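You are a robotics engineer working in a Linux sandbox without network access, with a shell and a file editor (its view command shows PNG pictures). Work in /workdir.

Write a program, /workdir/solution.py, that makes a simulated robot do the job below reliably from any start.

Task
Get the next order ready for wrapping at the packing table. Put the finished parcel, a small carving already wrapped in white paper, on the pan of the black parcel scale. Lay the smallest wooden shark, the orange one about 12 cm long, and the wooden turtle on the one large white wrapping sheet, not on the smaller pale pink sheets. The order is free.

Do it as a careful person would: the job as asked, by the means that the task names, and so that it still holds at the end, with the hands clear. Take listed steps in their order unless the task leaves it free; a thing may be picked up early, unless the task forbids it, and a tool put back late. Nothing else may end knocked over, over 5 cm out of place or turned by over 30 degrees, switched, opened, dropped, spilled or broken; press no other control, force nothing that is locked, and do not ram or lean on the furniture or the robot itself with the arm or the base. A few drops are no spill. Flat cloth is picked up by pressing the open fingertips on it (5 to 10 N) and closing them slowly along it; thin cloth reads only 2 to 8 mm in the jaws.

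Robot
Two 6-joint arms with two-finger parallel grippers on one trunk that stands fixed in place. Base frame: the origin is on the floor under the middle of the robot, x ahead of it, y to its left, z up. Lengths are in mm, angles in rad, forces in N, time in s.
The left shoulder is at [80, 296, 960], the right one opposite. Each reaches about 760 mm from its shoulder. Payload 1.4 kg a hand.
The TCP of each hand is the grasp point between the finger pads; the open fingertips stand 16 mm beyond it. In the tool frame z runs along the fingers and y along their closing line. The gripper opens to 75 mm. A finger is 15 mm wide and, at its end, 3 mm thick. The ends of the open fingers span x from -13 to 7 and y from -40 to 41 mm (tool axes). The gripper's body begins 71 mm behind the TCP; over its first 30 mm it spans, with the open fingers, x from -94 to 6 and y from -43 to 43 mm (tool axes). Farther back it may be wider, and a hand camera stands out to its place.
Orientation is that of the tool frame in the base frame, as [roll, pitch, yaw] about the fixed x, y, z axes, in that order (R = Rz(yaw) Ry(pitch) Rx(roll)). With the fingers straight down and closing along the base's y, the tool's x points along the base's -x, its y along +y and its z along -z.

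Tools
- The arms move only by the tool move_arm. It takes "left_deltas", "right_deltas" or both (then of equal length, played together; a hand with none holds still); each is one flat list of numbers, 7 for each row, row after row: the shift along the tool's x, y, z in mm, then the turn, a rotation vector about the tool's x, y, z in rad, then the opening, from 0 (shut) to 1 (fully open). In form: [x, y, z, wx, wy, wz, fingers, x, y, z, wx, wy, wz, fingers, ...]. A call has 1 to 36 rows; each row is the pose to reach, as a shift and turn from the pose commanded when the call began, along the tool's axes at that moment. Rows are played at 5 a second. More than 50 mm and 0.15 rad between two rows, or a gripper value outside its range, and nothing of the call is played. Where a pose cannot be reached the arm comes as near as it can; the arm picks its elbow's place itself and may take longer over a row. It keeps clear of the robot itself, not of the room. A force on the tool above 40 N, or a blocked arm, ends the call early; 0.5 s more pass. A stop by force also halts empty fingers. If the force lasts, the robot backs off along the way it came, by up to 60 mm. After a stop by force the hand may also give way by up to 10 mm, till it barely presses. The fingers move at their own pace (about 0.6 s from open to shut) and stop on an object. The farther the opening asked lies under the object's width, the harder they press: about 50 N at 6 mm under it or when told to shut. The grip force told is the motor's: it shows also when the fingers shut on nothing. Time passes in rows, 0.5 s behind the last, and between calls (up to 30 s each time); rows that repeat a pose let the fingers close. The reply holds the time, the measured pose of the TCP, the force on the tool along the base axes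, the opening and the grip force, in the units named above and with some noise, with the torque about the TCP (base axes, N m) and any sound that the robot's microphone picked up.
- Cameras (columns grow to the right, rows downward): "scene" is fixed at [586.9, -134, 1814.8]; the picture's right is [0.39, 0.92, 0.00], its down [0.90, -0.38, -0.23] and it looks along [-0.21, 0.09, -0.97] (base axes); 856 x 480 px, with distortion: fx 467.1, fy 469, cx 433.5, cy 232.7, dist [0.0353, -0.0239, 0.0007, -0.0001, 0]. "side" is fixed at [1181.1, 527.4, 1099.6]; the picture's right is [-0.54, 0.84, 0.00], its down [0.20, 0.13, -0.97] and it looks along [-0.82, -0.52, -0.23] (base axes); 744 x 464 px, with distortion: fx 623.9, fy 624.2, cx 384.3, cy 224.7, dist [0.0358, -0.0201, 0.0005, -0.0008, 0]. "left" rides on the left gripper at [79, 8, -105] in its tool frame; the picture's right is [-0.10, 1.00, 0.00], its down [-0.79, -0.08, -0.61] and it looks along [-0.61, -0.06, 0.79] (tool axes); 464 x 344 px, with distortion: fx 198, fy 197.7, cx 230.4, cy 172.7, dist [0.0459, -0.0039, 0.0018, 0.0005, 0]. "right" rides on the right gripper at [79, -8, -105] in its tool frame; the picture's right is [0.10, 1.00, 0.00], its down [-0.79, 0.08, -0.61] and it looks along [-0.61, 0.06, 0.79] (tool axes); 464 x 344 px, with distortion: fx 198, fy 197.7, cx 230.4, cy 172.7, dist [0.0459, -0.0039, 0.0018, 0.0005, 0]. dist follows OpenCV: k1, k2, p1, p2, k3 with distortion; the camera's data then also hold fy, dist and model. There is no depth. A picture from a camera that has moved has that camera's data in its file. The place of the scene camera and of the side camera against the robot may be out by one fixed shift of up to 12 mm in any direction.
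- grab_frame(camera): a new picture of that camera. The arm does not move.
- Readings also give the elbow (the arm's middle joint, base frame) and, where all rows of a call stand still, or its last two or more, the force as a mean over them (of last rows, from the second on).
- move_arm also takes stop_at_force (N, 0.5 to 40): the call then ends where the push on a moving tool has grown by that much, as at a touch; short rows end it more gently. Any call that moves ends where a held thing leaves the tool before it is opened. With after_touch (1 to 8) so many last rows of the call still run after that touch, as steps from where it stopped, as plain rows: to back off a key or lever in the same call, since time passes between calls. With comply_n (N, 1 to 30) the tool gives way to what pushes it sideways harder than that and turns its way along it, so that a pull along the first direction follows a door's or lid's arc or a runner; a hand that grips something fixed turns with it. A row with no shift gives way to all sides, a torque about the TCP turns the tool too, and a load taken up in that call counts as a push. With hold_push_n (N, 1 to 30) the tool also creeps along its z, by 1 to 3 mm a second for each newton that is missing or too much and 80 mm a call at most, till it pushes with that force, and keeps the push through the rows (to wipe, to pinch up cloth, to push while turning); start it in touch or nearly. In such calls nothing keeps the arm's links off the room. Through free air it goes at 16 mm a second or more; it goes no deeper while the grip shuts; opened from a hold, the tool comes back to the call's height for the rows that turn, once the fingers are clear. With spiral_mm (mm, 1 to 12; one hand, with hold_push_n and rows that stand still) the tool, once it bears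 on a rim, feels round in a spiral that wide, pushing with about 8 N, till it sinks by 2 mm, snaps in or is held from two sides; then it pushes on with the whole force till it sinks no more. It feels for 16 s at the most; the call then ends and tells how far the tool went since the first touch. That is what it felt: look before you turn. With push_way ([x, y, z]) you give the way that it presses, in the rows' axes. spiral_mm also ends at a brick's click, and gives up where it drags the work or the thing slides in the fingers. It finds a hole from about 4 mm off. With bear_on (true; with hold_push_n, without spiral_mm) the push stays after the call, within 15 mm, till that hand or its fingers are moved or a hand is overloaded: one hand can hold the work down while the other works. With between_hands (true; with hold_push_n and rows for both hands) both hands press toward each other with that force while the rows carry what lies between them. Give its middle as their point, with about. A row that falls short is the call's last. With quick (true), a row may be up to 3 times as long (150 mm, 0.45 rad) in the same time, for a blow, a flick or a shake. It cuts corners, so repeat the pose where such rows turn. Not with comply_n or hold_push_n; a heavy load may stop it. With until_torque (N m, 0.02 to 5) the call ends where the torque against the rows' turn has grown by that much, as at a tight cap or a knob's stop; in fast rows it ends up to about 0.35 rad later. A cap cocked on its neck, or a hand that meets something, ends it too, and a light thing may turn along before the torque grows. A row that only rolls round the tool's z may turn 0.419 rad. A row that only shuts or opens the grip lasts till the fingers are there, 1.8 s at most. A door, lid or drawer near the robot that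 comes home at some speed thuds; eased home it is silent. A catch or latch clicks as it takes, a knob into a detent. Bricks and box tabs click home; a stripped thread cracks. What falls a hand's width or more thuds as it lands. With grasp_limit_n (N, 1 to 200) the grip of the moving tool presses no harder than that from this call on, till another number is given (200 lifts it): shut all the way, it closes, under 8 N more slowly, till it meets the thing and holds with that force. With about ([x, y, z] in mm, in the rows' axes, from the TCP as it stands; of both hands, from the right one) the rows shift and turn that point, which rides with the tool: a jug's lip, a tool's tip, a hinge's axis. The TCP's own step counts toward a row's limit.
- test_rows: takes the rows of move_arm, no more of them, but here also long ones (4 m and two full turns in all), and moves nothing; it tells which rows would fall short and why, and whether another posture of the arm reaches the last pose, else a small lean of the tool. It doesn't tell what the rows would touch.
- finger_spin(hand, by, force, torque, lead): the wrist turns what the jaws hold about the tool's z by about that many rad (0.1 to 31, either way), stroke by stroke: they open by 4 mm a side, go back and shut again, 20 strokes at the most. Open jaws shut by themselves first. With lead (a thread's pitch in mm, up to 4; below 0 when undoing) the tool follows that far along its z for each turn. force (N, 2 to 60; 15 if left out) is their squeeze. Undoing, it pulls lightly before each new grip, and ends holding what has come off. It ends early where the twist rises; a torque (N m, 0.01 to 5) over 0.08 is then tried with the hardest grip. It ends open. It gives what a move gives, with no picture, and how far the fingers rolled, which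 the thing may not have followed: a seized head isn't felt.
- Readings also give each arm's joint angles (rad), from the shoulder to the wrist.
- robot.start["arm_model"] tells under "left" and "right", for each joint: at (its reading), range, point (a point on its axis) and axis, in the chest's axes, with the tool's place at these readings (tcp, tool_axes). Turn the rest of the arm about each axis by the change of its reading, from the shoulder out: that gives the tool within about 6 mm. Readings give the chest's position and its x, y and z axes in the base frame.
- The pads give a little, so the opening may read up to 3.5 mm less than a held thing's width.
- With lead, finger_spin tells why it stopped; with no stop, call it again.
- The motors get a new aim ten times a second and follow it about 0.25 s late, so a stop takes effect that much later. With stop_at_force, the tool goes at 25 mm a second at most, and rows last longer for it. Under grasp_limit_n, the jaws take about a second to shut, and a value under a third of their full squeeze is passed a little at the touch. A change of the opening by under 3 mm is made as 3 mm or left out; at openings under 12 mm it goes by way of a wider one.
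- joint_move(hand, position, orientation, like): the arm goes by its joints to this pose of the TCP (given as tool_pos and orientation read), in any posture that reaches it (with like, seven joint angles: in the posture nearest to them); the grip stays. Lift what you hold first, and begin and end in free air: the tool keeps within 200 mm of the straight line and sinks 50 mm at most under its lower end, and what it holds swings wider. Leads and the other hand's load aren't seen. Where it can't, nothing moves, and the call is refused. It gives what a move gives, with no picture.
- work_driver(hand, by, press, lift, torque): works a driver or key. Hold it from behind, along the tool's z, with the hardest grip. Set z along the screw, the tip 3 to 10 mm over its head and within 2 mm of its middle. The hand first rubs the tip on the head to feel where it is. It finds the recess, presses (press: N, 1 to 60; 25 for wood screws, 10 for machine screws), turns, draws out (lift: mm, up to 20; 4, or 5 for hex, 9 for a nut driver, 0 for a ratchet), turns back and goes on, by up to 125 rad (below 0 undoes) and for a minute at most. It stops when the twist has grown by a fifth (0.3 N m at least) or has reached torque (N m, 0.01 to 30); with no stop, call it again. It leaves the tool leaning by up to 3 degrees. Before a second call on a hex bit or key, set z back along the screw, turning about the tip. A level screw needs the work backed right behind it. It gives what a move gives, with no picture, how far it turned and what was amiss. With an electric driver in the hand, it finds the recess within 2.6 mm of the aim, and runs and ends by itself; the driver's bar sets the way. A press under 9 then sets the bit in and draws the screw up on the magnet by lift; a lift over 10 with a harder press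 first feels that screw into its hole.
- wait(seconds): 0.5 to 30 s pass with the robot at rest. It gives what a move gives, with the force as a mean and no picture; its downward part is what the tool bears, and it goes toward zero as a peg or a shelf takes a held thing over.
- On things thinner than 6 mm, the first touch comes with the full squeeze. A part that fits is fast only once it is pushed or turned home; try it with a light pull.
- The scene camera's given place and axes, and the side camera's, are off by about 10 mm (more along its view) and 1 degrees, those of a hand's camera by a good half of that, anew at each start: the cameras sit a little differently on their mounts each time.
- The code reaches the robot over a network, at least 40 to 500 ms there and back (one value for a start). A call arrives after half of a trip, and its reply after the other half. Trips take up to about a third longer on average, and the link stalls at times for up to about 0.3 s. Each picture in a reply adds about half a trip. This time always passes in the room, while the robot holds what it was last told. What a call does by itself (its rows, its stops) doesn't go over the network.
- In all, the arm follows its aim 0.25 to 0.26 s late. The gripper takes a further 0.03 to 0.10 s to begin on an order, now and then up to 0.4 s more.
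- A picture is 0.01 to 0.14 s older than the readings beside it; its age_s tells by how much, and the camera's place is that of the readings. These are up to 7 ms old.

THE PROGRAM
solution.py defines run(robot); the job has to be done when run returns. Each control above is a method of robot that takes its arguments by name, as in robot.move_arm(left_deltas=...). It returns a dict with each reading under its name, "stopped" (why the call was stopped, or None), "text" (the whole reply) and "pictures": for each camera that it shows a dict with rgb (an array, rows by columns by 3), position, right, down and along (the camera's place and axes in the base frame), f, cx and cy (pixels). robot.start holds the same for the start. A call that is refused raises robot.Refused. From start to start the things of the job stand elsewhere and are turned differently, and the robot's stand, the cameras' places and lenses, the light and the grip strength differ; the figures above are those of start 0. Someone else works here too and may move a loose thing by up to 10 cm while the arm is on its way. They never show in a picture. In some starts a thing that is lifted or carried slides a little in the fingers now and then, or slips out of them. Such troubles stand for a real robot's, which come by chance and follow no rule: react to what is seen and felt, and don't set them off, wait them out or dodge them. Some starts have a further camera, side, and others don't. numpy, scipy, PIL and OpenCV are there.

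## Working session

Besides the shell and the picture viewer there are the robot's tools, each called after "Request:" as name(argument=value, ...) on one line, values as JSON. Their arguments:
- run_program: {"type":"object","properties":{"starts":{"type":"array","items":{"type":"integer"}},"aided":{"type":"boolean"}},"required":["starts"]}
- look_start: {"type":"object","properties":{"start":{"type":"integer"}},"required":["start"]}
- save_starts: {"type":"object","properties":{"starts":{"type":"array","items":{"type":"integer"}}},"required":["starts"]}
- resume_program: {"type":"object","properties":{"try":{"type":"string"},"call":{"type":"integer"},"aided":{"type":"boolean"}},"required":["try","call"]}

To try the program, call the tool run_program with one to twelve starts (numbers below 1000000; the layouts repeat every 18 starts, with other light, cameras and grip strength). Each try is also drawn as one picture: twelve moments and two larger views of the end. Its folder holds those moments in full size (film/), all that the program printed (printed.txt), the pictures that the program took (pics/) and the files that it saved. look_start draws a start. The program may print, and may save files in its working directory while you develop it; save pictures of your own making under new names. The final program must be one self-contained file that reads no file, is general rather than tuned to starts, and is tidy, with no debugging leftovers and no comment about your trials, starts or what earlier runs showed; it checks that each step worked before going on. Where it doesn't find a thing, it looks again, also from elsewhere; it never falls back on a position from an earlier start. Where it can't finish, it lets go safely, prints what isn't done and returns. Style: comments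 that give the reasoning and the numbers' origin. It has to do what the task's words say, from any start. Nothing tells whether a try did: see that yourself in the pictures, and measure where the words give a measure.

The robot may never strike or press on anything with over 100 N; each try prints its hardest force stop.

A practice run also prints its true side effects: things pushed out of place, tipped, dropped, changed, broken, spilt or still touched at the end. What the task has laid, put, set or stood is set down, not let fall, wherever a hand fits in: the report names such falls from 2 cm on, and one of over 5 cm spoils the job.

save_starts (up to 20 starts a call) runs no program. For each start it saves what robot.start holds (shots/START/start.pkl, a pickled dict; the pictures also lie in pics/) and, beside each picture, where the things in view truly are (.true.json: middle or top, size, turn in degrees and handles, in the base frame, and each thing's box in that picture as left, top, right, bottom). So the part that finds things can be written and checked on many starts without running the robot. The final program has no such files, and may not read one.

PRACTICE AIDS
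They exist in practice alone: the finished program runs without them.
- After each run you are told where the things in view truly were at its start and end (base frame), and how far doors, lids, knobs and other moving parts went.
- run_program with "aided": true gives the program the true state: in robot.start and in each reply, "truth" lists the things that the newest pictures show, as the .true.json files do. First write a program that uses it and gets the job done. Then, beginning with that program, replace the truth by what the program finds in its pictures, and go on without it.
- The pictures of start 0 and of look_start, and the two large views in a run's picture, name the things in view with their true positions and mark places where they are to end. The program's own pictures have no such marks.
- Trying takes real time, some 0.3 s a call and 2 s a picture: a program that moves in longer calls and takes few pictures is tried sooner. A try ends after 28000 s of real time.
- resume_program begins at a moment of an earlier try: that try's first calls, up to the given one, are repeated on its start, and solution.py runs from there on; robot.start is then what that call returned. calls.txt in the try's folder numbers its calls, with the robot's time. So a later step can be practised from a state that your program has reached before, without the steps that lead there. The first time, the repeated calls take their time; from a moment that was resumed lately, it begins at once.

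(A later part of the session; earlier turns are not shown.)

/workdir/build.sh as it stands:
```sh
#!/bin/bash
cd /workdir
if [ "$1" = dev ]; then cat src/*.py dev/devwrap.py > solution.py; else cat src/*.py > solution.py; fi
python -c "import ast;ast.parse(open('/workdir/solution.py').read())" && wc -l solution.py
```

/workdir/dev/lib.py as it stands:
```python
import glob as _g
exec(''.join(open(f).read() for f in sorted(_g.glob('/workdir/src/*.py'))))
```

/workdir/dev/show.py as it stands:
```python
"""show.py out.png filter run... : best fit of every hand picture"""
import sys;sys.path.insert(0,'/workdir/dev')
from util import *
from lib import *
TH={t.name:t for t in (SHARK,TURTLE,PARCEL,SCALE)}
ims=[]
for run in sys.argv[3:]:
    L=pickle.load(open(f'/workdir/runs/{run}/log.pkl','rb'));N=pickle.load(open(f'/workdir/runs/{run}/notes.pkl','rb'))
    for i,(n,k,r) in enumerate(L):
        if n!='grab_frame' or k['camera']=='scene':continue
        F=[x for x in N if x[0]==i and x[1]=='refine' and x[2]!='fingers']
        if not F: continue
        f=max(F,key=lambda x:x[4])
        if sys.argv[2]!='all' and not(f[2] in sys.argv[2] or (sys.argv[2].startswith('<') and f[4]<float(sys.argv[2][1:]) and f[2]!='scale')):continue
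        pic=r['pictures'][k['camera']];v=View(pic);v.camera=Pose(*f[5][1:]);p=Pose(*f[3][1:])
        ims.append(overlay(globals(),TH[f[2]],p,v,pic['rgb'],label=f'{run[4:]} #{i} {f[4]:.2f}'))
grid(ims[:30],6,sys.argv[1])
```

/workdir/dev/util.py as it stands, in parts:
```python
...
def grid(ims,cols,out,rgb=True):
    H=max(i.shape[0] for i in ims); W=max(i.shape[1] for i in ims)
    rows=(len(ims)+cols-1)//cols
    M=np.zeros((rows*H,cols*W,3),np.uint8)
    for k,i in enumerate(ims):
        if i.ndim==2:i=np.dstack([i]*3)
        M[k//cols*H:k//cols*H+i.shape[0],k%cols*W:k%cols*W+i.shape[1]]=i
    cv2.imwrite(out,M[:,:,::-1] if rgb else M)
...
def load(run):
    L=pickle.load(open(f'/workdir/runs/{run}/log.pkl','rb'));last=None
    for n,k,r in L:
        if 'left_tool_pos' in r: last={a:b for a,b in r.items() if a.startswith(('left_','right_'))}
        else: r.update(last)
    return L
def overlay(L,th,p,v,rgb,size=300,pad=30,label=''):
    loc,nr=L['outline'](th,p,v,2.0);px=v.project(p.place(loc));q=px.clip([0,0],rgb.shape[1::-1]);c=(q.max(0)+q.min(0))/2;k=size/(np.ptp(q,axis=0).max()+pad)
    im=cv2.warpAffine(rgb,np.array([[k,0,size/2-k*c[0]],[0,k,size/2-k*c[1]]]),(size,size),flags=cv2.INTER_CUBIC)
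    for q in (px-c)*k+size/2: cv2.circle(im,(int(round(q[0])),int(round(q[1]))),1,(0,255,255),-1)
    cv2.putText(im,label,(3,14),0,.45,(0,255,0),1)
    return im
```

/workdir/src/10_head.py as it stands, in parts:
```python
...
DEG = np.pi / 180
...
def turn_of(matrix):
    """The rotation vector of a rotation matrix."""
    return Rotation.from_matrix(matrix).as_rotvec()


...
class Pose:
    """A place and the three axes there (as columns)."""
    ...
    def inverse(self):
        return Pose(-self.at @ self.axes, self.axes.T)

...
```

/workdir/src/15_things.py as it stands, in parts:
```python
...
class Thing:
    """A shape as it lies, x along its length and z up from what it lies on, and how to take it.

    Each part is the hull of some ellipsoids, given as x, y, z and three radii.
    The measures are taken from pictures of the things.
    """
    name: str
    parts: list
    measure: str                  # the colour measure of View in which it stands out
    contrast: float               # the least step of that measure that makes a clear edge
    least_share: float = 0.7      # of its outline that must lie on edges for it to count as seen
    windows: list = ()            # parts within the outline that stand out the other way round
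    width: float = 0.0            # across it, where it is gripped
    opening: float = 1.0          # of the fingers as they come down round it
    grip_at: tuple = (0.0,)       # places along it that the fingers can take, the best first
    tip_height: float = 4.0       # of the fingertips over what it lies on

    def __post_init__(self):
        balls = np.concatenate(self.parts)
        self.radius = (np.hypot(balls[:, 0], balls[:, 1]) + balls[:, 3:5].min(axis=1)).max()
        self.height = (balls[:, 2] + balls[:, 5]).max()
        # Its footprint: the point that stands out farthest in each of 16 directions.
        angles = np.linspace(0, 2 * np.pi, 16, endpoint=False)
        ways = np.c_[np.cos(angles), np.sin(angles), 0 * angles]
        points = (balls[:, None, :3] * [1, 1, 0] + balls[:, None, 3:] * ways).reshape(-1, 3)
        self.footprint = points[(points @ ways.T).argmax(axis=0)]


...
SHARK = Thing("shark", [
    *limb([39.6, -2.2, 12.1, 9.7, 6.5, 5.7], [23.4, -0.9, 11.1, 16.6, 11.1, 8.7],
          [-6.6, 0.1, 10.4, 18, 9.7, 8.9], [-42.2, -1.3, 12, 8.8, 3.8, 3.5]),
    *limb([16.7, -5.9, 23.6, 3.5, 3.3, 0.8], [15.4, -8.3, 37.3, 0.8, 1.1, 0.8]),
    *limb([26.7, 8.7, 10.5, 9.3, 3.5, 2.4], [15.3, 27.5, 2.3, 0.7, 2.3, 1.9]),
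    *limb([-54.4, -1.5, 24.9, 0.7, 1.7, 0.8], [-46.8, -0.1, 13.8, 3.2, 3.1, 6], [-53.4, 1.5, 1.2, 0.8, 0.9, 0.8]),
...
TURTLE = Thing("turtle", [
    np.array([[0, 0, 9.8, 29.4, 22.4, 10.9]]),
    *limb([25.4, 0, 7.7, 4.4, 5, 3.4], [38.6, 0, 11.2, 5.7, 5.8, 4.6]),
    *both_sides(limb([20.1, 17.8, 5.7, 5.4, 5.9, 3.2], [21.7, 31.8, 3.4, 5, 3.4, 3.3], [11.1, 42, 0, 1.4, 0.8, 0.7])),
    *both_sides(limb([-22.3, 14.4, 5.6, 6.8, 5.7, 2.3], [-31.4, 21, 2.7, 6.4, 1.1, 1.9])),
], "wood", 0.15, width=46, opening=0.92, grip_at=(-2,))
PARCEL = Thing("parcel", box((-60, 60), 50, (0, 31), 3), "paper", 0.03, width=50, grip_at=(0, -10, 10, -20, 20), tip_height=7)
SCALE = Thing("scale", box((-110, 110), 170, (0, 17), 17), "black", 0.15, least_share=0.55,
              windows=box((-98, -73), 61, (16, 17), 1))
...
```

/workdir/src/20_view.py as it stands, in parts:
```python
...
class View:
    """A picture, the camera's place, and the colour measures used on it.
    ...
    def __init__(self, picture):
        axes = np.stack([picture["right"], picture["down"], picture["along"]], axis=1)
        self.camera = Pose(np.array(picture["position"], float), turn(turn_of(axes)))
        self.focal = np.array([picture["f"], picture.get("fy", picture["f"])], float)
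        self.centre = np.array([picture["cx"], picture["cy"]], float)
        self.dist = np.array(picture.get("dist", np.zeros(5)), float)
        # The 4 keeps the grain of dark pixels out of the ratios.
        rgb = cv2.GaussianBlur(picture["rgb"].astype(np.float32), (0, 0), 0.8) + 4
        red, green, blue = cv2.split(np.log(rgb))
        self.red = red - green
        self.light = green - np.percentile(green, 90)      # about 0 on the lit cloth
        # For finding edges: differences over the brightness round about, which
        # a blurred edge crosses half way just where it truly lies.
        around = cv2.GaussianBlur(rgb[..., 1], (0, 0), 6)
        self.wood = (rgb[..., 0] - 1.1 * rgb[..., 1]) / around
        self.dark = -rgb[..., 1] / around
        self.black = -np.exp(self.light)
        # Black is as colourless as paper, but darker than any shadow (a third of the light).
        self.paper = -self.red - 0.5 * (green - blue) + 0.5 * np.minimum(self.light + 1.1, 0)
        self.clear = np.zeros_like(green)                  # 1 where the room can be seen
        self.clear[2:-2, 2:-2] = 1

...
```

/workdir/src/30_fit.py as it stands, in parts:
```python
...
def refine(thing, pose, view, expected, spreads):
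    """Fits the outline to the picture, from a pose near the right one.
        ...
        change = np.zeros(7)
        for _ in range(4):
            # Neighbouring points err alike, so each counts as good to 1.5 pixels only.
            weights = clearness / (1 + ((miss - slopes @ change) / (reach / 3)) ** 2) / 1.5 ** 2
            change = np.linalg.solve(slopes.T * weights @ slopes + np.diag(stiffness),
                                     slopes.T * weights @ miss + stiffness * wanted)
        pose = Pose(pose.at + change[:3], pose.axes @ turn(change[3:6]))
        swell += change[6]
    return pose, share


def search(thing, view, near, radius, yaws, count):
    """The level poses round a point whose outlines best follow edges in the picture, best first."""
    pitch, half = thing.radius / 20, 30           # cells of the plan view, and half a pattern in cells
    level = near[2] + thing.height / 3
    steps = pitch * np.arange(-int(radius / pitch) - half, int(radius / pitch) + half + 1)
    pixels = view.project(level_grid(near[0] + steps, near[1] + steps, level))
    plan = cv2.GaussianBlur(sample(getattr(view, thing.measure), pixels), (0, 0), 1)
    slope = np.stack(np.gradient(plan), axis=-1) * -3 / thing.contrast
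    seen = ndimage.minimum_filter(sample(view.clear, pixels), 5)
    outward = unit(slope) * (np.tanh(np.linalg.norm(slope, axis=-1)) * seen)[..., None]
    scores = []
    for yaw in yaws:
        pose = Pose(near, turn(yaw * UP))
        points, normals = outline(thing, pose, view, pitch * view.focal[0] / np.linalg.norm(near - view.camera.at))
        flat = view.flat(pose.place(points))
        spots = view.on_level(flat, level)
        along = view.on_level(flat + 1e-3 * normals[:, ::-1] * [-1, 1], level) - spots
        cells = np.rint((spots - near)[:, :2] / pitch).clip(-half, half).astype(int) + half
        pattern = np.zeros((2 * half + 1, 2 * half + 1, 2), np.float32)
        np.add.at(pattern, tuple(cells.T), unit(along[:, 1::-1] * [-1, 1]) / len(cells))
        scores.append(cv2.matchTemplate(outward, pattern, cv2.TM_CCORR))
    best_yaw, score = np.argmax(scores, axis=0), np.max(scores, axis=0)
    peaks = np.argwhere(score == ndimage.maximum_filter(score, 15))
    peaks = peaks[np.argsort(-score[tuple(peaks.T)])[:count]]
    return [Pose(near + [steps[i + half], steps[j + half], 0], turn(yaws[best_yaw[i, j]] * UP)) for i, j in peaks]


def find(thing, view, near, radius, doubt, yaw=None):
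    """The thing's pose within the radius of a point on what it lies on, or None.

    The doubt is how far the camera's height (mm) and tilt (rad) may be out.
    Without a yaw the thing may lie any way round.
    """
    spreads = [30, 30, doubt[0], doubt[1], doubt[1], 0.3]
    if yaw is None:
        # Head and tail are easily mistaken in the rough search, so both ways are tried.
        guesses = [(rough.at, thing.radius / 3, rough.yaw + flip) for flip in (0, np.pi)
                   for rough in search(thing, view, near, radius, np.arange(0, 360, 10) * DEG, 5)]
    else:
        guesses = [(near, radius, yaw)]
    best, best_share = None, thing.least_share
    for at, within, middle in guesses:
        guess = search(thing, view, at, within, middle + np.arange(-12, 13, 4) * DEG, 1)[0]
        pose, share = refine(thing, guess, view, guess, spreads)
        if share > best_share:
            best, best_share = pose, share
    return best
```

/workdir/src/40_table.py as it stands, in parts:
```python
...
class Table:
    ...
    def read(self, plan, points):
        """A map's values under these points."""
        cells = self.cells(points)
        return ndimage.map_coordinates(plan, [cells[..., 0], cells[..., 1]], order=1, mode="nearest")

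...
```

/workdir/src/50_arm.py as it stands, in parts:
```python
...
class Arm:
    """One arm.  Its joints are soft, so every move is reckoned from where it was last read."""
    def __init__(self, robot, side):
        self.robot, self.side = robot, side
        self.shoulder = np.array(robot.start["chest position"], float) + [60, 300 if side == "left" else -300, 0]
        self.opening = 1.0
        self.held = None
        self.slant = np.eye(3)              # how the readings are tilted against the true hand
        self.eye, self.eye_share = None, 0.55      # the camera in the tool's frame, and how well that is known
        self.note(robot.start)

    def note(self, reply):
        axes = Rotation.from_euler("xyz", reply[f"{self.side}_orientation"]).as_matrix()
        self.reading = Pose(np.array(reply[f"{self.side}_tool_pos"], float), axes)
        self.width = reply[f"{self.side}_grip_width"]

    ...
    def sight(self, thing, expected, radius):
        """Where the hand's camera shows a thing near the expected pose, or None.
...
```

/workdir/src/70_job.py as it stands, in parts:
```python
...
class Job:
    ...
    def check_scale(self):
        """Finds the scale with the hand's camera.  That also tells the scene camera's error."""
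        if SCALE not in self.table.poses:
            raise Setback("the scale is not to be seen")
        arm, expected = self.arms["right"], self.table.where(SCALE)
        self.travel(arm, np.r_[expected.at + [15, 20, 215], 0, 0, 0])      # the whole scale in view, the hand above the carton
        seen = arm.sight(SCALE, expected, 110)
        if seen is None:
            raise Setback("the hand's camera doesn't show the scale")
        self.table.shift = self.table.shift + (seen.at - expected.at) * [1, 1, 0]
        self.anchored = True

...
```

View /workdir/dev/a.png

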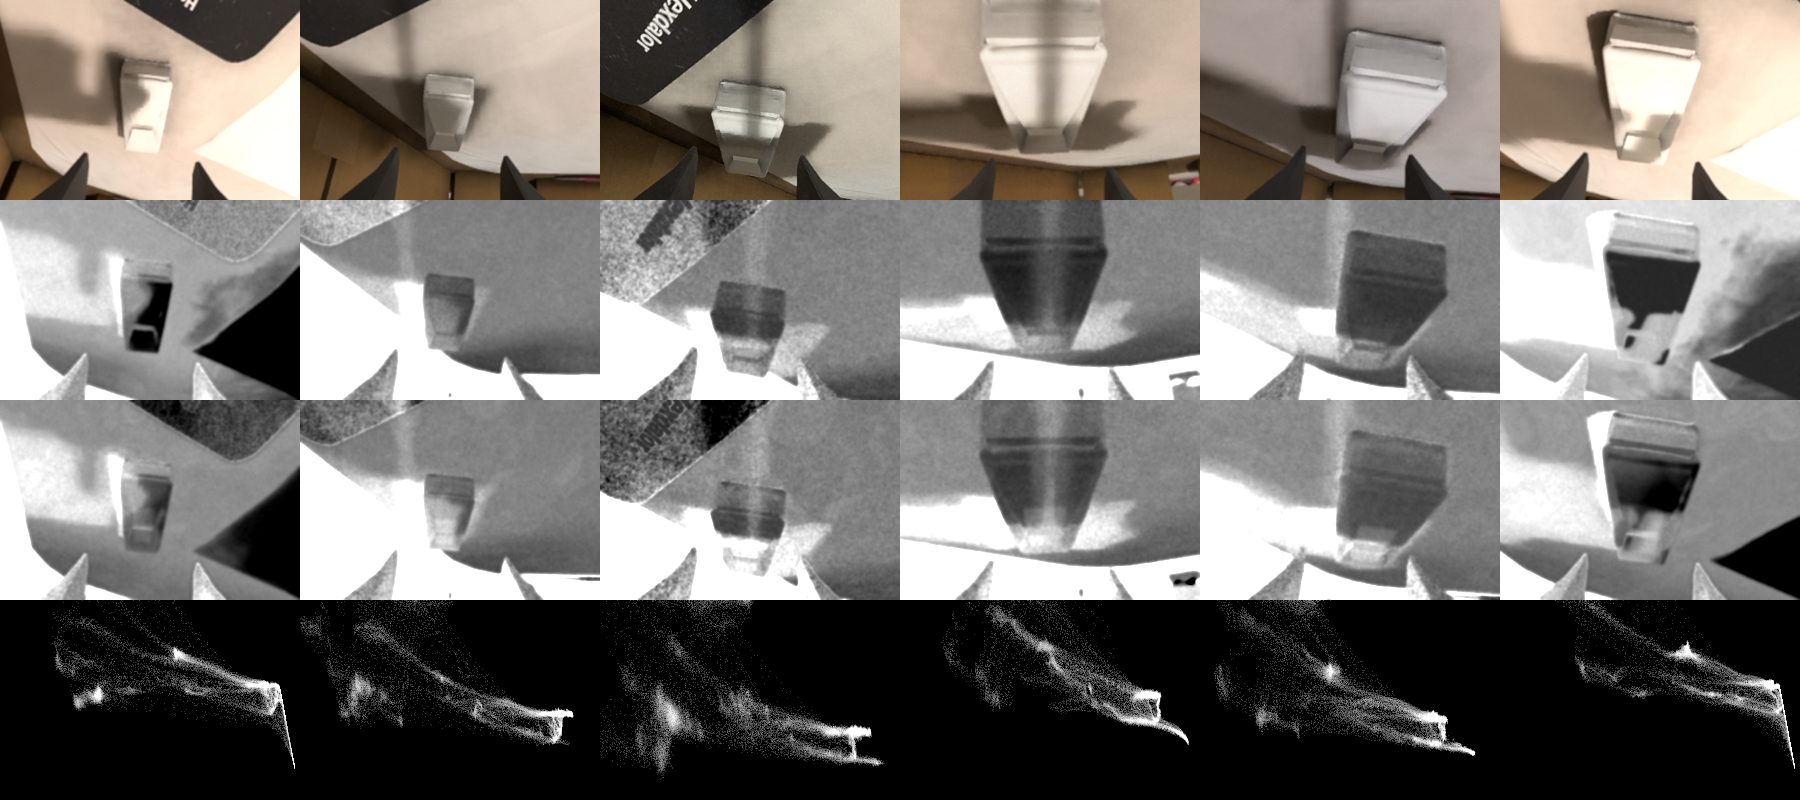

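```bash
cd /workdir; python - <<'E'
s=open('src/20_view.py').read()
s=s.replace("""        # Black is as colourless as paper, but darker than any shadow (a third of the light).
        self.paper = -self.red - 0.5 * (green - blue) + 0.5 * np.minimum(self.light + 1.1, 0)
""","""        # Shade reddens things a little.  Black is as colourless as paper, but darker than any shade.
        self.paper = np.interp(self.light, [-2.5, -1.2, 0], [-0.3, 0.07, 0]) - self.red
""").replace("red, green, blue = cv2.split(np.log(rgb))","red, green, _ = cv2.split(np.log(rgb))")
open('src/20_view.py','w').write(s)
s=open('src/30_fit.py').read()
s=s.replace("""    peaks = np.argwhere(score == ndimage.maximum_filter(score, 15))
""","""    peaks = np.argwhere((score == ndimage.maximum_filter(score, 7)) & (score >= 0.6 * score.max()))
""")
s=s.replace("""        guess = search(thing, view, at, within, middle + np.arange(-12, 13, 4) * DEG, 1)[0]
        pose, share = refine(thing, guess, view, guess, spreads)
        if share > best_share:
            best, best_share = pose, share
""","""        for guess in search(thing, view, at, within, middle + np.arange(-12, 13, 4) * DEG, 3):
            pose, share = refine(thing, guess, view, guess, spreads)
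            if share > best_share:
                best, best_share = pose, share
""")
s=s.replace("""    return pose, share


def search""","""    # A fit that has to strain the height or tilt has probably caught a wrong edge.
    return pose, share - 0.015 * np.sum(stiffness[:6] * wanted[:6] ** 2)


def search""")
s=s.replace("least_share: float","least_share: float")
open('src/30_fit.py','w').write(s)
s=open('src/15_things.py').read()
s=s.replace("least_share: float = 0.7 ","least_share: float = 0.65")
open('src/15_things.py','w').write(s)
s=open('src/50_arm.py').read()
s=s.replace("self.eye, self.eye_share = None, 0.55 ","self.eye, self.eye_share = None, 0.45 ")
open('src/50_arm.py','w').write(s)
s=open('src/70_job.py').read()
s=s.replace("expected.at + [15, 20, 215]","expected.at + [-25, 20, 215]")
open('src/70_job.py','w').write(s)
E
./build.sh dev
cat > dev/replay.py <<'E'
"""re-run every logged sighting with the present code"""
import sys;sys.path.insert(0,'/workdir/dev')
from util import *
from lib import *
import lib,types
np.set_printoptions(precision=1,suppress=True,linewidth=200)
TH={t.name:t for t in (SHARK,TURTLE,PARCEL,SCALE)}
NM={'shark':'wooden orange shark carving','turtle':'wooden turtle carving','parcel':'carving wrapped in paper','scale':'parcel scale'}
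ims=[];REC=[];r0=lib.refine
def rec(th,p,v,*a):
    o=r0(th,p,v,*a);REC.append((th,*o,v));return o
lib.refine=rec
for run in sys.argv[2:]:
    L=load(run);N=pickle.load(open(f'/workdir/runs/{run}/notes.pkl','rb'))
    rb=types.SimpleNamespace(start=L[0][2]);arms={s:Arm(rb,s) for s in('left','right')};prev=None
    for x in N:
        if x[1]=='survey':
            prev=None
            for a in arms.values():a.slant=np.eye(3)
        if x[1]!='sight' or not (x[3] in sys.argv[1] or x[3]=='scale' and 'parcel' in sys.argv[1]):continue
        r=L[x[0]][2];a=arms[x[2]];a.note(r);a.opening=1 if a.width>73 else .5;rb.grab_frame=lambda camera:r;th=TH[x[3]];REC.clear()
        e=prev[1] if prev and prev[0] is th else Pose(*x[4][1:])
        p=a.sight(th,e,140);f=max([q for q in REC if q[0] is th],key=lambda q:q[2]);prev=(th,p) if p else None
        t=[t for t in r.get('truth',[]) if t['name']==NM[x[3]]]
        eye=a.eye.at-(a.reading.inverse()@View(r['pictures'][x[2]]).camera).at if a.eye else None
        print(run[4:],x[0],th.name,'%.2f'%f[2],None if p is None else (p.at-[*t[0]['centre'][:2],750] if t else p.at),np.degrees(turn_of(a.slant))[:2],'eye',eye,'%.2f'%a.eye_share,'tcpz %.0f'%a.reading.at[2])
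        if th.name in sys.argv[1]: ims.append(overlay(vars(lib),th,f[1],f[3],r['pictures'][x[2]]['rgb'],label=f'{run[4:]} #{x[0]} {f[2]:.2f}'))
grid(ims[:30],6,'/workdir/dev/a.png')
E
python dev/replay.py parcel 006_start0 006_start2 006_start9
```

```text
1039 solution.py
start0 8 scale 0.66 [-7.2 -1.  -3.7] [-0.7  3.1] eye [2.9 5.7 4.4] 0.53 tcpz 966Traceback (most recent call last):
  File "/workdir/dev/replay.py", line 23, in <module>
    p=a.sight(th,e,140);f=max([q for q in REC if q[0] is th],key=lambda q:q[2]);prev=(th,p) if p else None
  File "<string>", line 675, in sight
  File "<string>", line 349, in find
  File "<string>", line 327, in search
cv2.error: OpenCV(4.12.0) /io/opencv/modules/imgproc/src/templmatch.cpp:1168: error: (-215:Assertion failed) (depth == CV_8U || depth == CV_32F) && type == _templ.type() && _img.dims() <= 2 in function 'matchTemplate'
```

```bash
cd /workdir; sed -i 's|outward = unit(slope) \* (np.tanh(np.linalg.norm(slope, axis=-1)) \* seen)\[..., None\]|outward = np.float32(unit(slope) * (np.tanh(np.linalg.norm(slope, axis=-1)) * seen)[..., None])|' src/30_fit.py; ./build.sh dev; python dev/replay.py parcel 006_start0 006_start2 006_start9
```

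```text
1039 solution.py
start0 8 scale 0.66 [-7.2 -1.  -3.7] [-0.7  3.1] eye [2.9 5.7 4.4] 0.53 tcpz 966
start0 11 parcel 0.81 [  8.9   2.3 -15. ] [-0.3  5.2] eye [2.9 5.5 5.1] 0.57 tcpz 867
start0 13 parcel 0.90 [ 10.3   1.8 -16.9] [0.4 5.3] eye [2.9 5.4 5.2] 0.57 tcpz 864
start0 15 parcel 0.51 None [0.4 5.3] eye [4.8 6.2 5.3] 0.57 tcpz 800
start2 8 scale 0.66 [-7.8  1.1 -2.9] [-0.   0.8] eye [ 2.4 -1.4  0.4] 0.55 tcpz 966
start2 11 parcel 0.67 [  6.8  -2.4 -14.3] [-0.1  1.4] eye [ 2.  -1.8  0.3] 0.64 tcpz 877
start2 13 parcel 0.66 [  8.4  -5.6 -11.6] [0.1 2.7] eye [ 2.4 -1.9  0.4] 0.64 tcpz 850
start2 16 parcel 0.73 [  7.3  -0.1 -13.3] [-1.6  2.9] eye [ 1.9 -2.   0.4] 0.64 tcpz 798
start9 7 scale 0.67 [-4.3  3.5 -4.5] [ 0.9 -2.7] eye [ 1.4  1.1 -1.9] 0.55 tcpz 968
start9 11 parcel 0.80 [ 5.4 -8.7 -5.6] [ 1.9 -2.5] eye [ 1.5  1.3 -1. ] 0.67 tcpz 877
start9 13 parcel 0.83 [ 6.9 -9.6 -7.8] [ 1.4 -2.5] eye [ 1.8  1.2 -1.2] 0.67 tcpz 865
start9 15 parcel 0.81 [  6.1 -10.5  -5.7] [ 1.9 -3.9] eye [ 2.1  1.4 -0.9] 0.67 tcpz 807
start9 18 parcel 0.74 [  7.1 -10.5  -3.6] [ 1.6 -4. ] eye [ 1.8  1.5 -0.8] 0.67 tcpz 773
```

View /workdir/dev/a.png

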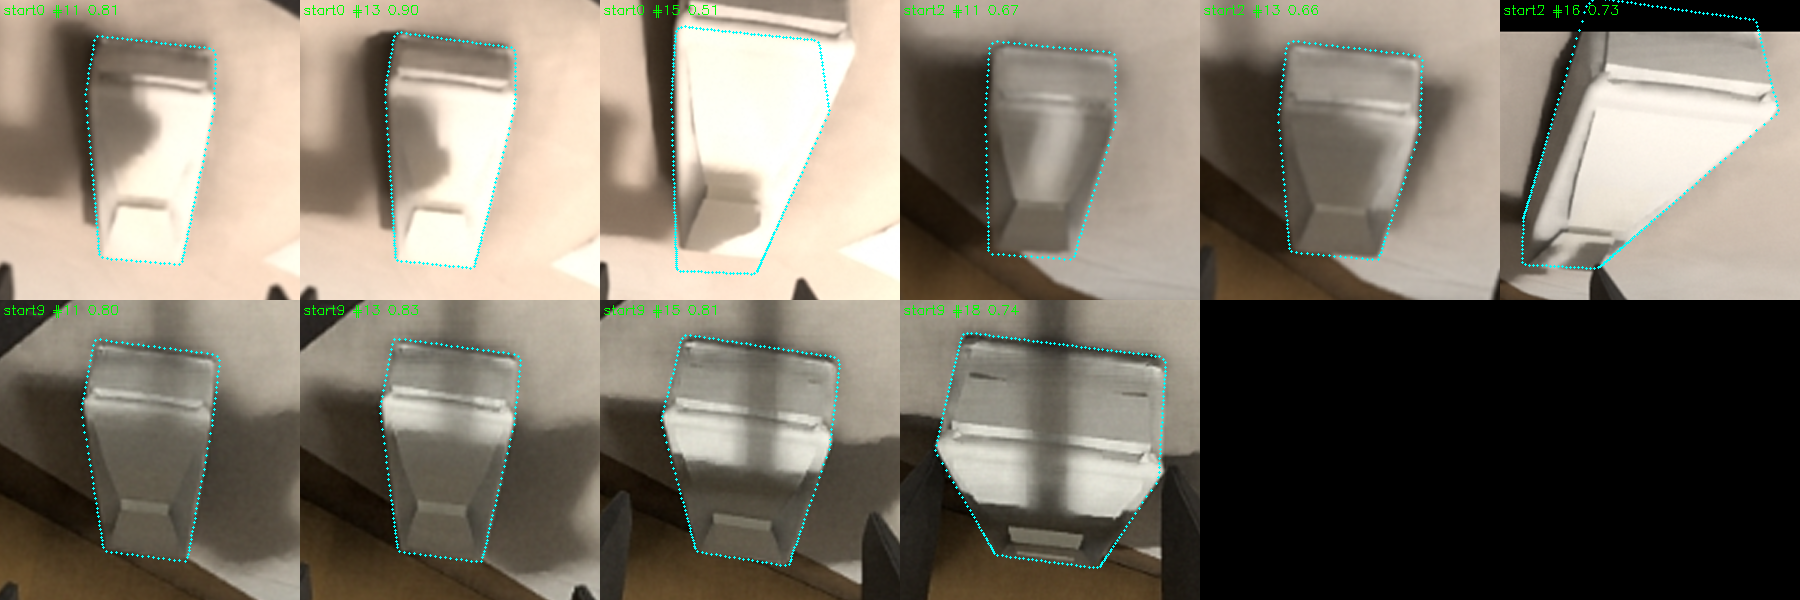

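```bash
cd /workdir; sed -i 's|"paper", 0.03,|"paper", 0.02,|' src/15_things.py; sed -i 's|box((-60, 60), 50, (0, 31), 3)|box((-59, 59), 49, (0, 30), 3)|' src/15_things.py; ./build.sh dev
```

```text
1039 solution.py
```

Request:
run_program(starts=[0,2,9,7], aided=true)

```text
start 0: the program ran to its end; ended at 243 s after 159 calls; force stops 0; side effects: none; picture: runs/007_start0/film.png
truly, at the start (base frame, mm): carving wrapped in paper middle [634.0, -265.0, 766.0], turned 22.0 degrees; parcel scale pan top [447.0, -300.0, 767.0], turned -90.0 degrees; wooden orange shark carving middle [451.0, 328.0, 768.0], turned 2.0 degrees; white wrapping sheet middle [565.0, 49.0, 750.0], its own corners [[414.0, 248.0, 750.0], [448.0, -174.0, 750.0], [685.0, -157.0, 750.0], [717.0, 270.0, 751.0]], 100% lying open; wooden turtle carving middle [448.0, 418.0, 762.0], turned 173.0 degrees; parcel scale tare button middle [343.0, -355.0, 764.0], slid to -0.0 (shut 0.0, open 2.0); parcel scale middle [430.0, -300.0, 757.0], turned -90.0 degrees; wooden pale shark carving middle [652.0, 352.0, 781.0], turned 18.0 degrees; wooden humpback whale carving middle [666.0, 329.0, 769.0], turned 19.0 degrees; large sealed carton middle [656.0, -597.0, 885.0], turned -86.0 degrees; wooden dark shark carving middle [675.0, 387.0, 764.0], turned 7.0 degrees
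truly, at the end (base frame, mm): carving wrapped in paper middle [666.0, -290.0, 766.0], turned 16.0 degrees; parcel scale pan top [447.0, -300.0, 767.0], turned -90.0 degrees; wooden orange shark carving middle [480.0, 22.0, 768.0], turned 76.0 degrees; white wrapping sheet middle [565.0, 49.0, 750.0], its own corners [[414.0, 248.0, 750.0], [448.0, -174.0, 750.0], [685.0, -157.0, 750.0], [717.0, 270.0, 751.0]], 100% lying open; wooden turtle carving middle [516.0, 145.0, 762.0], turned 74.0 degrees; parcel scale tare button middle [343.0, -355.0, 764.0], slid to -0.0 (shut 0.0, open 2.0); parcel scale middle [430.0, -300.0, 757.0], turned -90.0 degrees
truly, parts that move: parcel scale tare button slides from 0 (shut) to 2 (open) mm: -0 at the start, -0 to -0 on the way, -0 at the end; tall table carton front long flap turns from 0 (shut) to 110 (open) degrees: -0 at the start, -0 to -0 on the way, -0 at the end; tall table carton first short flap turns from 0 (shut) to 110 (open) degrees: -0 at the start, -0 to -0 on the way, -0 at the end; tall table carton back long flap turns from 0 (shut) to 110 (open) degrees: -0 at the start, -0 to -0 on the way, -0 at the end; flat table carton second short flap turns from 0 (shut) to 110 (open) degrees: -0 at the start, -0 to -0 on the way, -0 at the end; tall table carton second short flap turns from 0 (shut) to 110 (open) degrees: -0 at the start, -0 to -0 on the way, -0 at the end; flat table carton front long flap turns from 0 (shut) to 110 (open) degrees: -0 at the start, -0 to -0 on the way, -0 at the end; flat table carton back long flap turns from 0 (shut) to 110 (open) degrees: -0 at the start, -0 to -0 on the way, -0 at the end
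miss parcel [0.8 0.1 1.2]
parcel: it slipped out of the fingers
miss shark [-1.   2.1  1. ]
miss turtle [1.4 1.2 0.5]
parcel: it is no longer where it was
parcel: it is no longer where it was
parcel: it is no longer where it was
parcel: it is no longer where it was
Not done: the parcel is not in its place

start 2: the program ran to its end; ended at 229 s after 127 calls; force stops 0; side effects: none; picture: runs/007_start2/film.png
truly, at the start (base frame, mm): carving wrapped in paper middle [610.0, -335.0, 766.0], turned 151.0 degrees; parcel scale pan top [397.0, -300.0, 767.0], turned -90.0 degrees; wooden orange shark carving middle [402.0, 343.0, 768.0], turned 119.0 degrees; white wrapping sheet middle [515.0, 49.0, 750.0], its own corners [[364.0, 248.0, 750.0], [398.0, -174.0, 750.0], [635.0, -157.0, 750.0], [667.0, 270.0, 751.0]], 100% lying open; wooden turtle carving middle [370.0, 485.0, 762.0], turned -169.0 degrees; parcel scale tare button middle [293.0, -355.0, 764.0], slid to -0.0 (shut 0.0, open 2.0); parcel scale middle [380.0, -300.0, 757.0], turned -90.0 degrees; large sealed carton middle [606.0, -597.0, 885.0], turned -86.0 degrees; wooden pale shark carving middle [602.0, 352.0, 781.0], turned 18.0 degrees; wooden humpback whale carving middle [616.0, 329.0, 769.0], turned 19.0 degrees
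truly, at the end (base frame, mm): carving wrapped in paper middle [389.0, -298.0, 782.0], turned -180.0 degrees; parcel scale pan top [397.0, -300.0, 767.0], turned -90.0 degrees; wooden orange shark carving middle [467.0, -29.0, 768.0], turned 76.0 degrees; white wrapping sheet middle [515.0, 49.0, 750.0], its own corners [[364.0, 248.0, 750.0], [398.0, -174.0, 750.0], [635.0, -157.0, 750.0], [667.0, 270.0, 751.0]], 100% lying open; wooden turtle carving middle [455.0, 138.0, 762.0], turned 74.0 degrees; parcel scale tare button middle [293.0, -355.0, 764.0], slid to -0.0 (shut 0.0, open 2.0); parcel scale middle [380.0, -300.0, 757.0], turned -90.0 degrees; large sealed carton middle [606.0, -597.0, 885.0], turned -86.0 degrees
truly, parts that move: parcel scale tare button slides from 0 (shut) to 2 (open) mm: -0 at the start, -0 to -0 on the way, -0 at the end; tall table carton front long flap turns from 0 (shut) to 110 (open) degrees: -0 at the start, -0 to -0 on the way, -0 at the end; tall table carton second short flap turns from 0 (shut) to 110 (open) degrees: -0 at the start, -0 to -0 on the way, -0 at the end; tall table carton first short flap turns from 0 (shut) to 110 (open) degrees: -0 at the start, -0 to -0 on the way, -0 at the end; tall table carton back long flap turns from 0 (shut) to 110 (open) degrees: -0 at the start, -0 to -0 on the way, -0 at the end; flat table carton front long flap turns from 0 (shut) to 110 (open) degrees: -0 at the start, -0 to -0 on the way, -0 at the end
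parcel: the hand's camera doesn't show it
miss shark [0.2 0.1 0.5]
miss turtle [ 1.9 -1.  -0.1]
miss parcel [ 1.2  0.4 -1.1]
Done: the parcel is on the scale, the shark and the turtle are on the white sheet.

start 9: the program ran to its end; ended at 160 s after 105 calls; force stops 0; side effects: none; picture: runs/007_start9/film.png
truly, at the start (base frame, mm): carving wrapped in paper middle [622.0, -343.0, 766.0], turned -42.0 degrees; parcel scale pan top [447.0, -300.0, 767.0], turned -90.0 degrees; wooden orange shark carving middle [451.0, 410.0, 768.0], turned 132.0 degrees; white wrapping sheet middle [565.0, 49.0, 750.0], its own corners [[414.0, 248.0, 750.0], [448.0, -174.0, 750.0], [685.0, -157.0, 750.0], [717.0, 270.0, 751.0]], 100% lying open; wooden turtle carving middle [589.0, 513.0, 762.0], turned 166.0 degrees; parcel scale tare button middle [343.0, -355.0, 764.0], slid to -0.0 (shut 0.0, open 2.0); parcel scale middle [430.0, -300.0, 757.0], turned -90.0 degrees; large sealed carton middle [656.0, -597.0, 885.0], turned -86.0 degrees
truly, at the end (base frame, mm): carving wrapped in paper middle [440.0, -294.0, 782.0], turned -90.0 degrees; parcel scale pan top [447.0, -300.0, 767.0], turned -90.0 degrees; wooden orange shark carving middle [490.0, 31.0, 768.0], turned 83.0 degrees; white wrapping sheet middle [562.0, 51.0, 750.0], its own corners [[408.0, 247.0, 750.0], [449.0, -174.0, 750.0], [685.0, -153.0, 750.0], [710.0, 274.0, 751.0]], 100% lying open; wooden turtle carving middle [548.0, 150.0, 762.0], turned 123.0 degrees; parcel scale tare button middle [343.0, -355.0, 764.0], slid to -0.0 (shut 0.0, open 2.0); parcel scale middle [430.0, -300.0, 757.0], turned -90.0 degrees
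truly, parts that move: parcel scale tare button slides from 0 (shut) to 2 (open) mm: -0 at the start, -0 to -0 on the way, -0 at the end; tall table carton front long flap turns from 0 (shut) to 110 (open) degrees: -0 at the start, -0 to -0 on the way, -0 at the end; tall table carton second short flap turns from 0 (shut) to 110 (open) degrees: -0 at the start, -0 to -0 on the way, -0 at the end; tall table carton first short flap turns from 0 (shut) to 110 (open) degrees: -0 at the start, -0 to -0 on the way, -0 at the end; tall table carton back long flap turns from 0 (shut) to 110 (open) degrees: -0 at the start, -0 to -0 on the way, -0 at the end; flat table carton second short flap turns from 0 (shut) to 110 (open) degrees: -0 at the start, -0 to -0 on the way, -0 at the end; flat table carton front long flap turns from 0 (shut) to 110 (open) degrees: -0 at the start, -0 to -0 on the way, -0 at the end
miss parcel [-0.4  0.3 -0.8]
miss shark [1.3 2.3 0.9]
miss turtle [-0.3  2.8 -3. ]
Done: the parcel is on the scale, the shark and the turtle are on the white sheet.

start 7: the program ran to its end; ended at 433 s after 205 calls; force stops 0; side effects: none; picture: runs/007_start7/film.png
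truly, at the start (base frame, mm): carving wrapped in paper middle [620.0, -237.0, 766.0], turned 130.0 degrees; parcel scale pan top [447.0, -300.0, 767.0], turned -90.0 degrees; wooden orange shark carving middle [434.0, 316.0, 768.0], turned -151.0 degrees; white wrapping sheet middle [565.0, 49.0, 750.0], its own corners [[414.0, 248.0, 750.0], [448.0, -174.0, 750.0], [685.0, -157.0, 750.0], [717.0, 270.0, 751.0]], 100% lying open; wooden turtle carving middle [557.0, 518.0, 762.0], turned 42.0 degrees; parcel scale tare button middle [343.0, -355.0, 764.0], slid to -0.0 (shut 0.0, open 2.0); parcel scale middle [430.0, -300.0, 757.0], turned -90.0 degrees; wooden pale shark carving middle [652.0, 352.0, 781.0], turned 18.0 degrees; wooden humpback whale carving middle [666.0, 329.0, 769.0], turned 19.0 degrees; large sealed carton middle [656.0, -597.0, 885.0], turned -86.0 degrees; wooden dark shark carving middle [675.0, 387.0, 764.0], turned 7.0 degrees
truly, at the end (base frame, mm): carving wrapped in paper middle [411.0, -356.0, 781.0], turned 149.0 degrees; parcel scale pan top [447.0, -300.0, 767.0], turned -90.0 degrees; wooden orange shark carving middle [477.0, -44.0, 768.0], turned 135.0 degrees; white wrapping sheet middle [556.0, 42.0, 750.0], its own corners [[412.0, 246.0, 750.0], [430.0, -177.0, 750.0], [668.0, -169.0, 750.0], [715.0, 257.0, 751.0]], 100% lying open; wooden turtle carving middle [473.0, 99.0, 762.0], turned -58.0 degrees; parcel scale tare button middle [343.0, -355.0, 764.0], slid to -0.0 (shut 0.0, open 2.0); parcel scale middle [430.0, -300.0, 757.0], turned -90.0 degrees
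truly, parts that move: parcel scale tare button slides from 0 (shut) to 2 (open) mm: -0 at the start, -0 to -0 on the way, -0 at the end; tall table carton front long flap turns from 0 (shut) to 110 (open) degrees: -0 at the start, -0 to -0 on the way, -0 at the end; tall table carton first short flap turns from 0 (shut) to 110 (open) degrees: -0 at the start, -0 to -0 on the way, -0 at the end; flat table carton front long flap turns from 0 (shut) to 110 (open) degrees: -0 at the start, -0 to -0 on the way, -0 at the end; tall table carton back long flap turns from 0 (shut) to 110 (open) degrees: -0 at the start, -0 to -0 on the way, -0 at the end; deep floor carton second short flap turns from 0 (shut) to 112 (open) degrees: 112 at the start, 112 to 112 on the way, 112 at the end
miss parcel [ 3.2  0.1 -0.7]
miss shark [-0.5  1.6 -0.1]
miss turtle [ 1.5 -0.8 -0.5]
parcel: it is no longer where it was
parcel: the scale is not to be seen
parcel: the scale is not to be seen
parcel: the scale is not to be seen
Not done: the parcel is not in its place
```

```bash
cd /workdir; python dev/tell.py 007_start7 sight,calls,grip,way 8 42 | cut -c1-210; python dev/show.py dev/a.png parcel 007_start0 007_start7 007_start2
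```

```text
8 sight scale exp [ 399.6 -306.6  750. ] -0.9 seen [ 409.6 -294.7  753.8] -2.0 0.92 slant [0.5 1.6] 0.43 true [430.0, -300.0] -90.0
8 grip l parcel 3333.3 None
8 grip r parcel 2.4 [-7.   0.  24.1  0.  30.   0. ]
8 way r [ 374.7 -287.7  966.4   -0.4    1.8   -0.5] [ 464.1 -235.4  917.8  -25.6   15.9   -0.3] [ 553.6 -183.   869.1  -50.8   30.     0. ] 2.8
9 17.6 r move<travel<aim 7 [ 465.9 -233.9  919.3] F [2.4 0.  0. ] w 75.0  
10 19.6 r move<travel<aim 7 [ 553.5 -184.3  871.8] F [-7.1 -2.6 -1. ] w 75.0  
11 sight parcel exp [ 592.7 -230.9  750. ] -50.8 seen [ 623.1 -245.8  743.4] -52.3 0.78 slant [1.6 3.9] 0.46 true [620.0, -237.0] 130.0
11 grip r parcel 3.5 [-8.9 -1.6 27.4  0.  30.   5. ]
12 20.9 r move<travel<aim 2 [ 576.8 -202.7  866.8] F [-8.4 -1.9 -1.2] w 75.0  
13 sight parcel exp [ 623.1 -245.8  743.4] -52.3 seen [ 625.  -245.7  738.1] -52.5 0.88 slant [0.6 3.3] 0.46 true [620.0, -237.0] 130.0
14 22.8 r move<settle<take 6 [ 599.9 -223.9  802.7] F [-6.8 -1.   1.5] w 75.0  
15 sight parcel exp [ 625.  -245.7  738.1] -52.5 seen [ 626.  -245.2  739.8] -52.9 0.86 slant [0.7 4.6] 0.43 true [620.0, -237.0] 130.0
16 24.6 r move<take<put_in_place 5 [ 618.3 -233.6  777.3] F [-2.5 -0.3  1.7] w 75.0  
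17 25.5 r move<settle<take 2 [ 620.6 -240.1  767.3] F [-2.1  0.6  1.4] w 75.0  
18 sight parcel exp [ 626.  -245.2  739.8] -52.9 seen [ 625.2 -243.7  740.7] -52.4 0.72 slant [1. 3.] 0.42 true [620.0, -237.0] 130.0
19 30.4 r set_fingers<take<put_in_place 6 [ 620.5 -239.8  764. ] F [-2.7 -0.7  1.1] w 50.1  
19 way r [ 620.5 -239.8  815.6  -52.    29.1    3.6] [ 595.7 -243.1  815.6  -26.4   29.6    1.8] [ 421.  -296.5  815.6   -0.9   30.     0. ] 4.8
19 way r [ 620.5 -239.8  859.   -52.    29.1    3.6] [ 570.7 -243.1  859.    -0.9   30.     0. ] [ 421.  -296.5  859.    -0.9   30.     0. ] 4.5
20 32.8 r move<settle<carry 7 [ 616.6 -240.6  803.4] F [-9.1 -1.2 -0.2] w 50.1  
21 33.9 r move<settle<carry 3 [ 619.9 -239.6  814.8] F [ 0.  -0.6 -1.2] w 50.1  
22 35.3 r move<carry<put_in_place 4 [ 598.4 -241.2  806.4] F [ 1.4  0.6 -4. ] w 50.1  
23 37.0 r move<carry<put_in_place 3 [ 601.2 -243.2  821.8] F [ 5.9  0.8 -0.6] w 50.1  
24 38.5 r move<carry<put_in_place 5 [ 538.  -262.5  821.2] F [ 4.6  1.4 -2.5] w 50.1  
25 40.1 r move<carry<put_in_place 5 [ 471.  -281.7  819.3] F [ 3.9  0.5 -0.8] w 50.1  
26 41.5 r move<carry<put_in_place 4 [ 422.  -297.7  815.1] F [ 4.1  1.  -2. ] w 50.1  
27 43.1 r move<settle<carry 3 [ 422.4 -296.8  809.6] F [ 1.3  0.3 -0.5] w 50.1  
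28 44.1 r move<settle<carry 2 [ 420.2 -296.5  803.7] F [-0.9  0.3  1.4] w 50.1  
29 45.6 r touch_down<let_go<put_in_place 2 [ 421.2 -296.8  801.6] F [-0.3  0.9  1.7] w 50.1  
30 46.7 r touch_down<let_go<put_in_place 2 [ 420.8 -296.9  798.8] F [-1.7  0.4 -0.5] w 50.1  
31 47.8 r touch_down<let_go<put_in_place 2 [ 421.8 -296.3  795. ] F [-3.4 -0.6  2. ] w 50.1  
32 48.9 r touch_down<let_go<put_in_place 2 [ 422.2 -296.7  792.7] F [3.4 0.5 1.3] w 50.1  
33 49.9 r touch_down<let_go<put_in_place 2 [ 421.4 -296.8  790. ] F [1.3 0.  2. ] w 50.0  
34 50.8 r touch_down<let_go<put_in_place 2 [ 421.1 -296.7  786. ] F [-1.9  1.9  1.1] w 50.0  
35 51.8 r touch_down<let_go<put_in_place 2 [ 421.  -295.8  783.3] F [-0.2  0.   0.3] w 50.0  
36 52.8 r touch_down<let_go<put_in_place 2 [ 421.5 -296.6  780.1] F [0.  0.9 1.5] w 50.0  
37 53.7 r touch_down<let_go<put_in_place 2 [ 423.1 -297.1  779.1] F [1.6 1.5 0.5] w 50.0  
38 54.7 r touch_down<let_go<put_in_place 2 [ 424.1 -296.7  778.9] F [-4.4  0.   5.2] w 50.0  
39 56.3 r touch_down<let_go<put_in_place 2 [ 426.7 -296.3  778.3] F [-5.3 -0.6  5.7] w 49.8  
40 57.6 r set_fingers<let_go<put_in_place 3 [ 425.9 -296.1  776.4] F [-2.4 -0.6  5. ] w 74.9  
41 59.8 r move<settle<let_go 8 [ 370.9 -296.5  858.5] F [ 3.4  0.  -1.8] w 74.9  
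41 way r [ 370.9 -296.5  858.5   -1.4   26.9    1.4] [ 287.9 -328.2 1000.   -10.7   13.5    0.7] [ 255. -410. 1000.  -20.    0.    0.] 3.1
42 61.8 r move<travel<park 6 [ 285.  -325.1  995.3] F [-0.6  1.7 -4.1] w 74.9  
```

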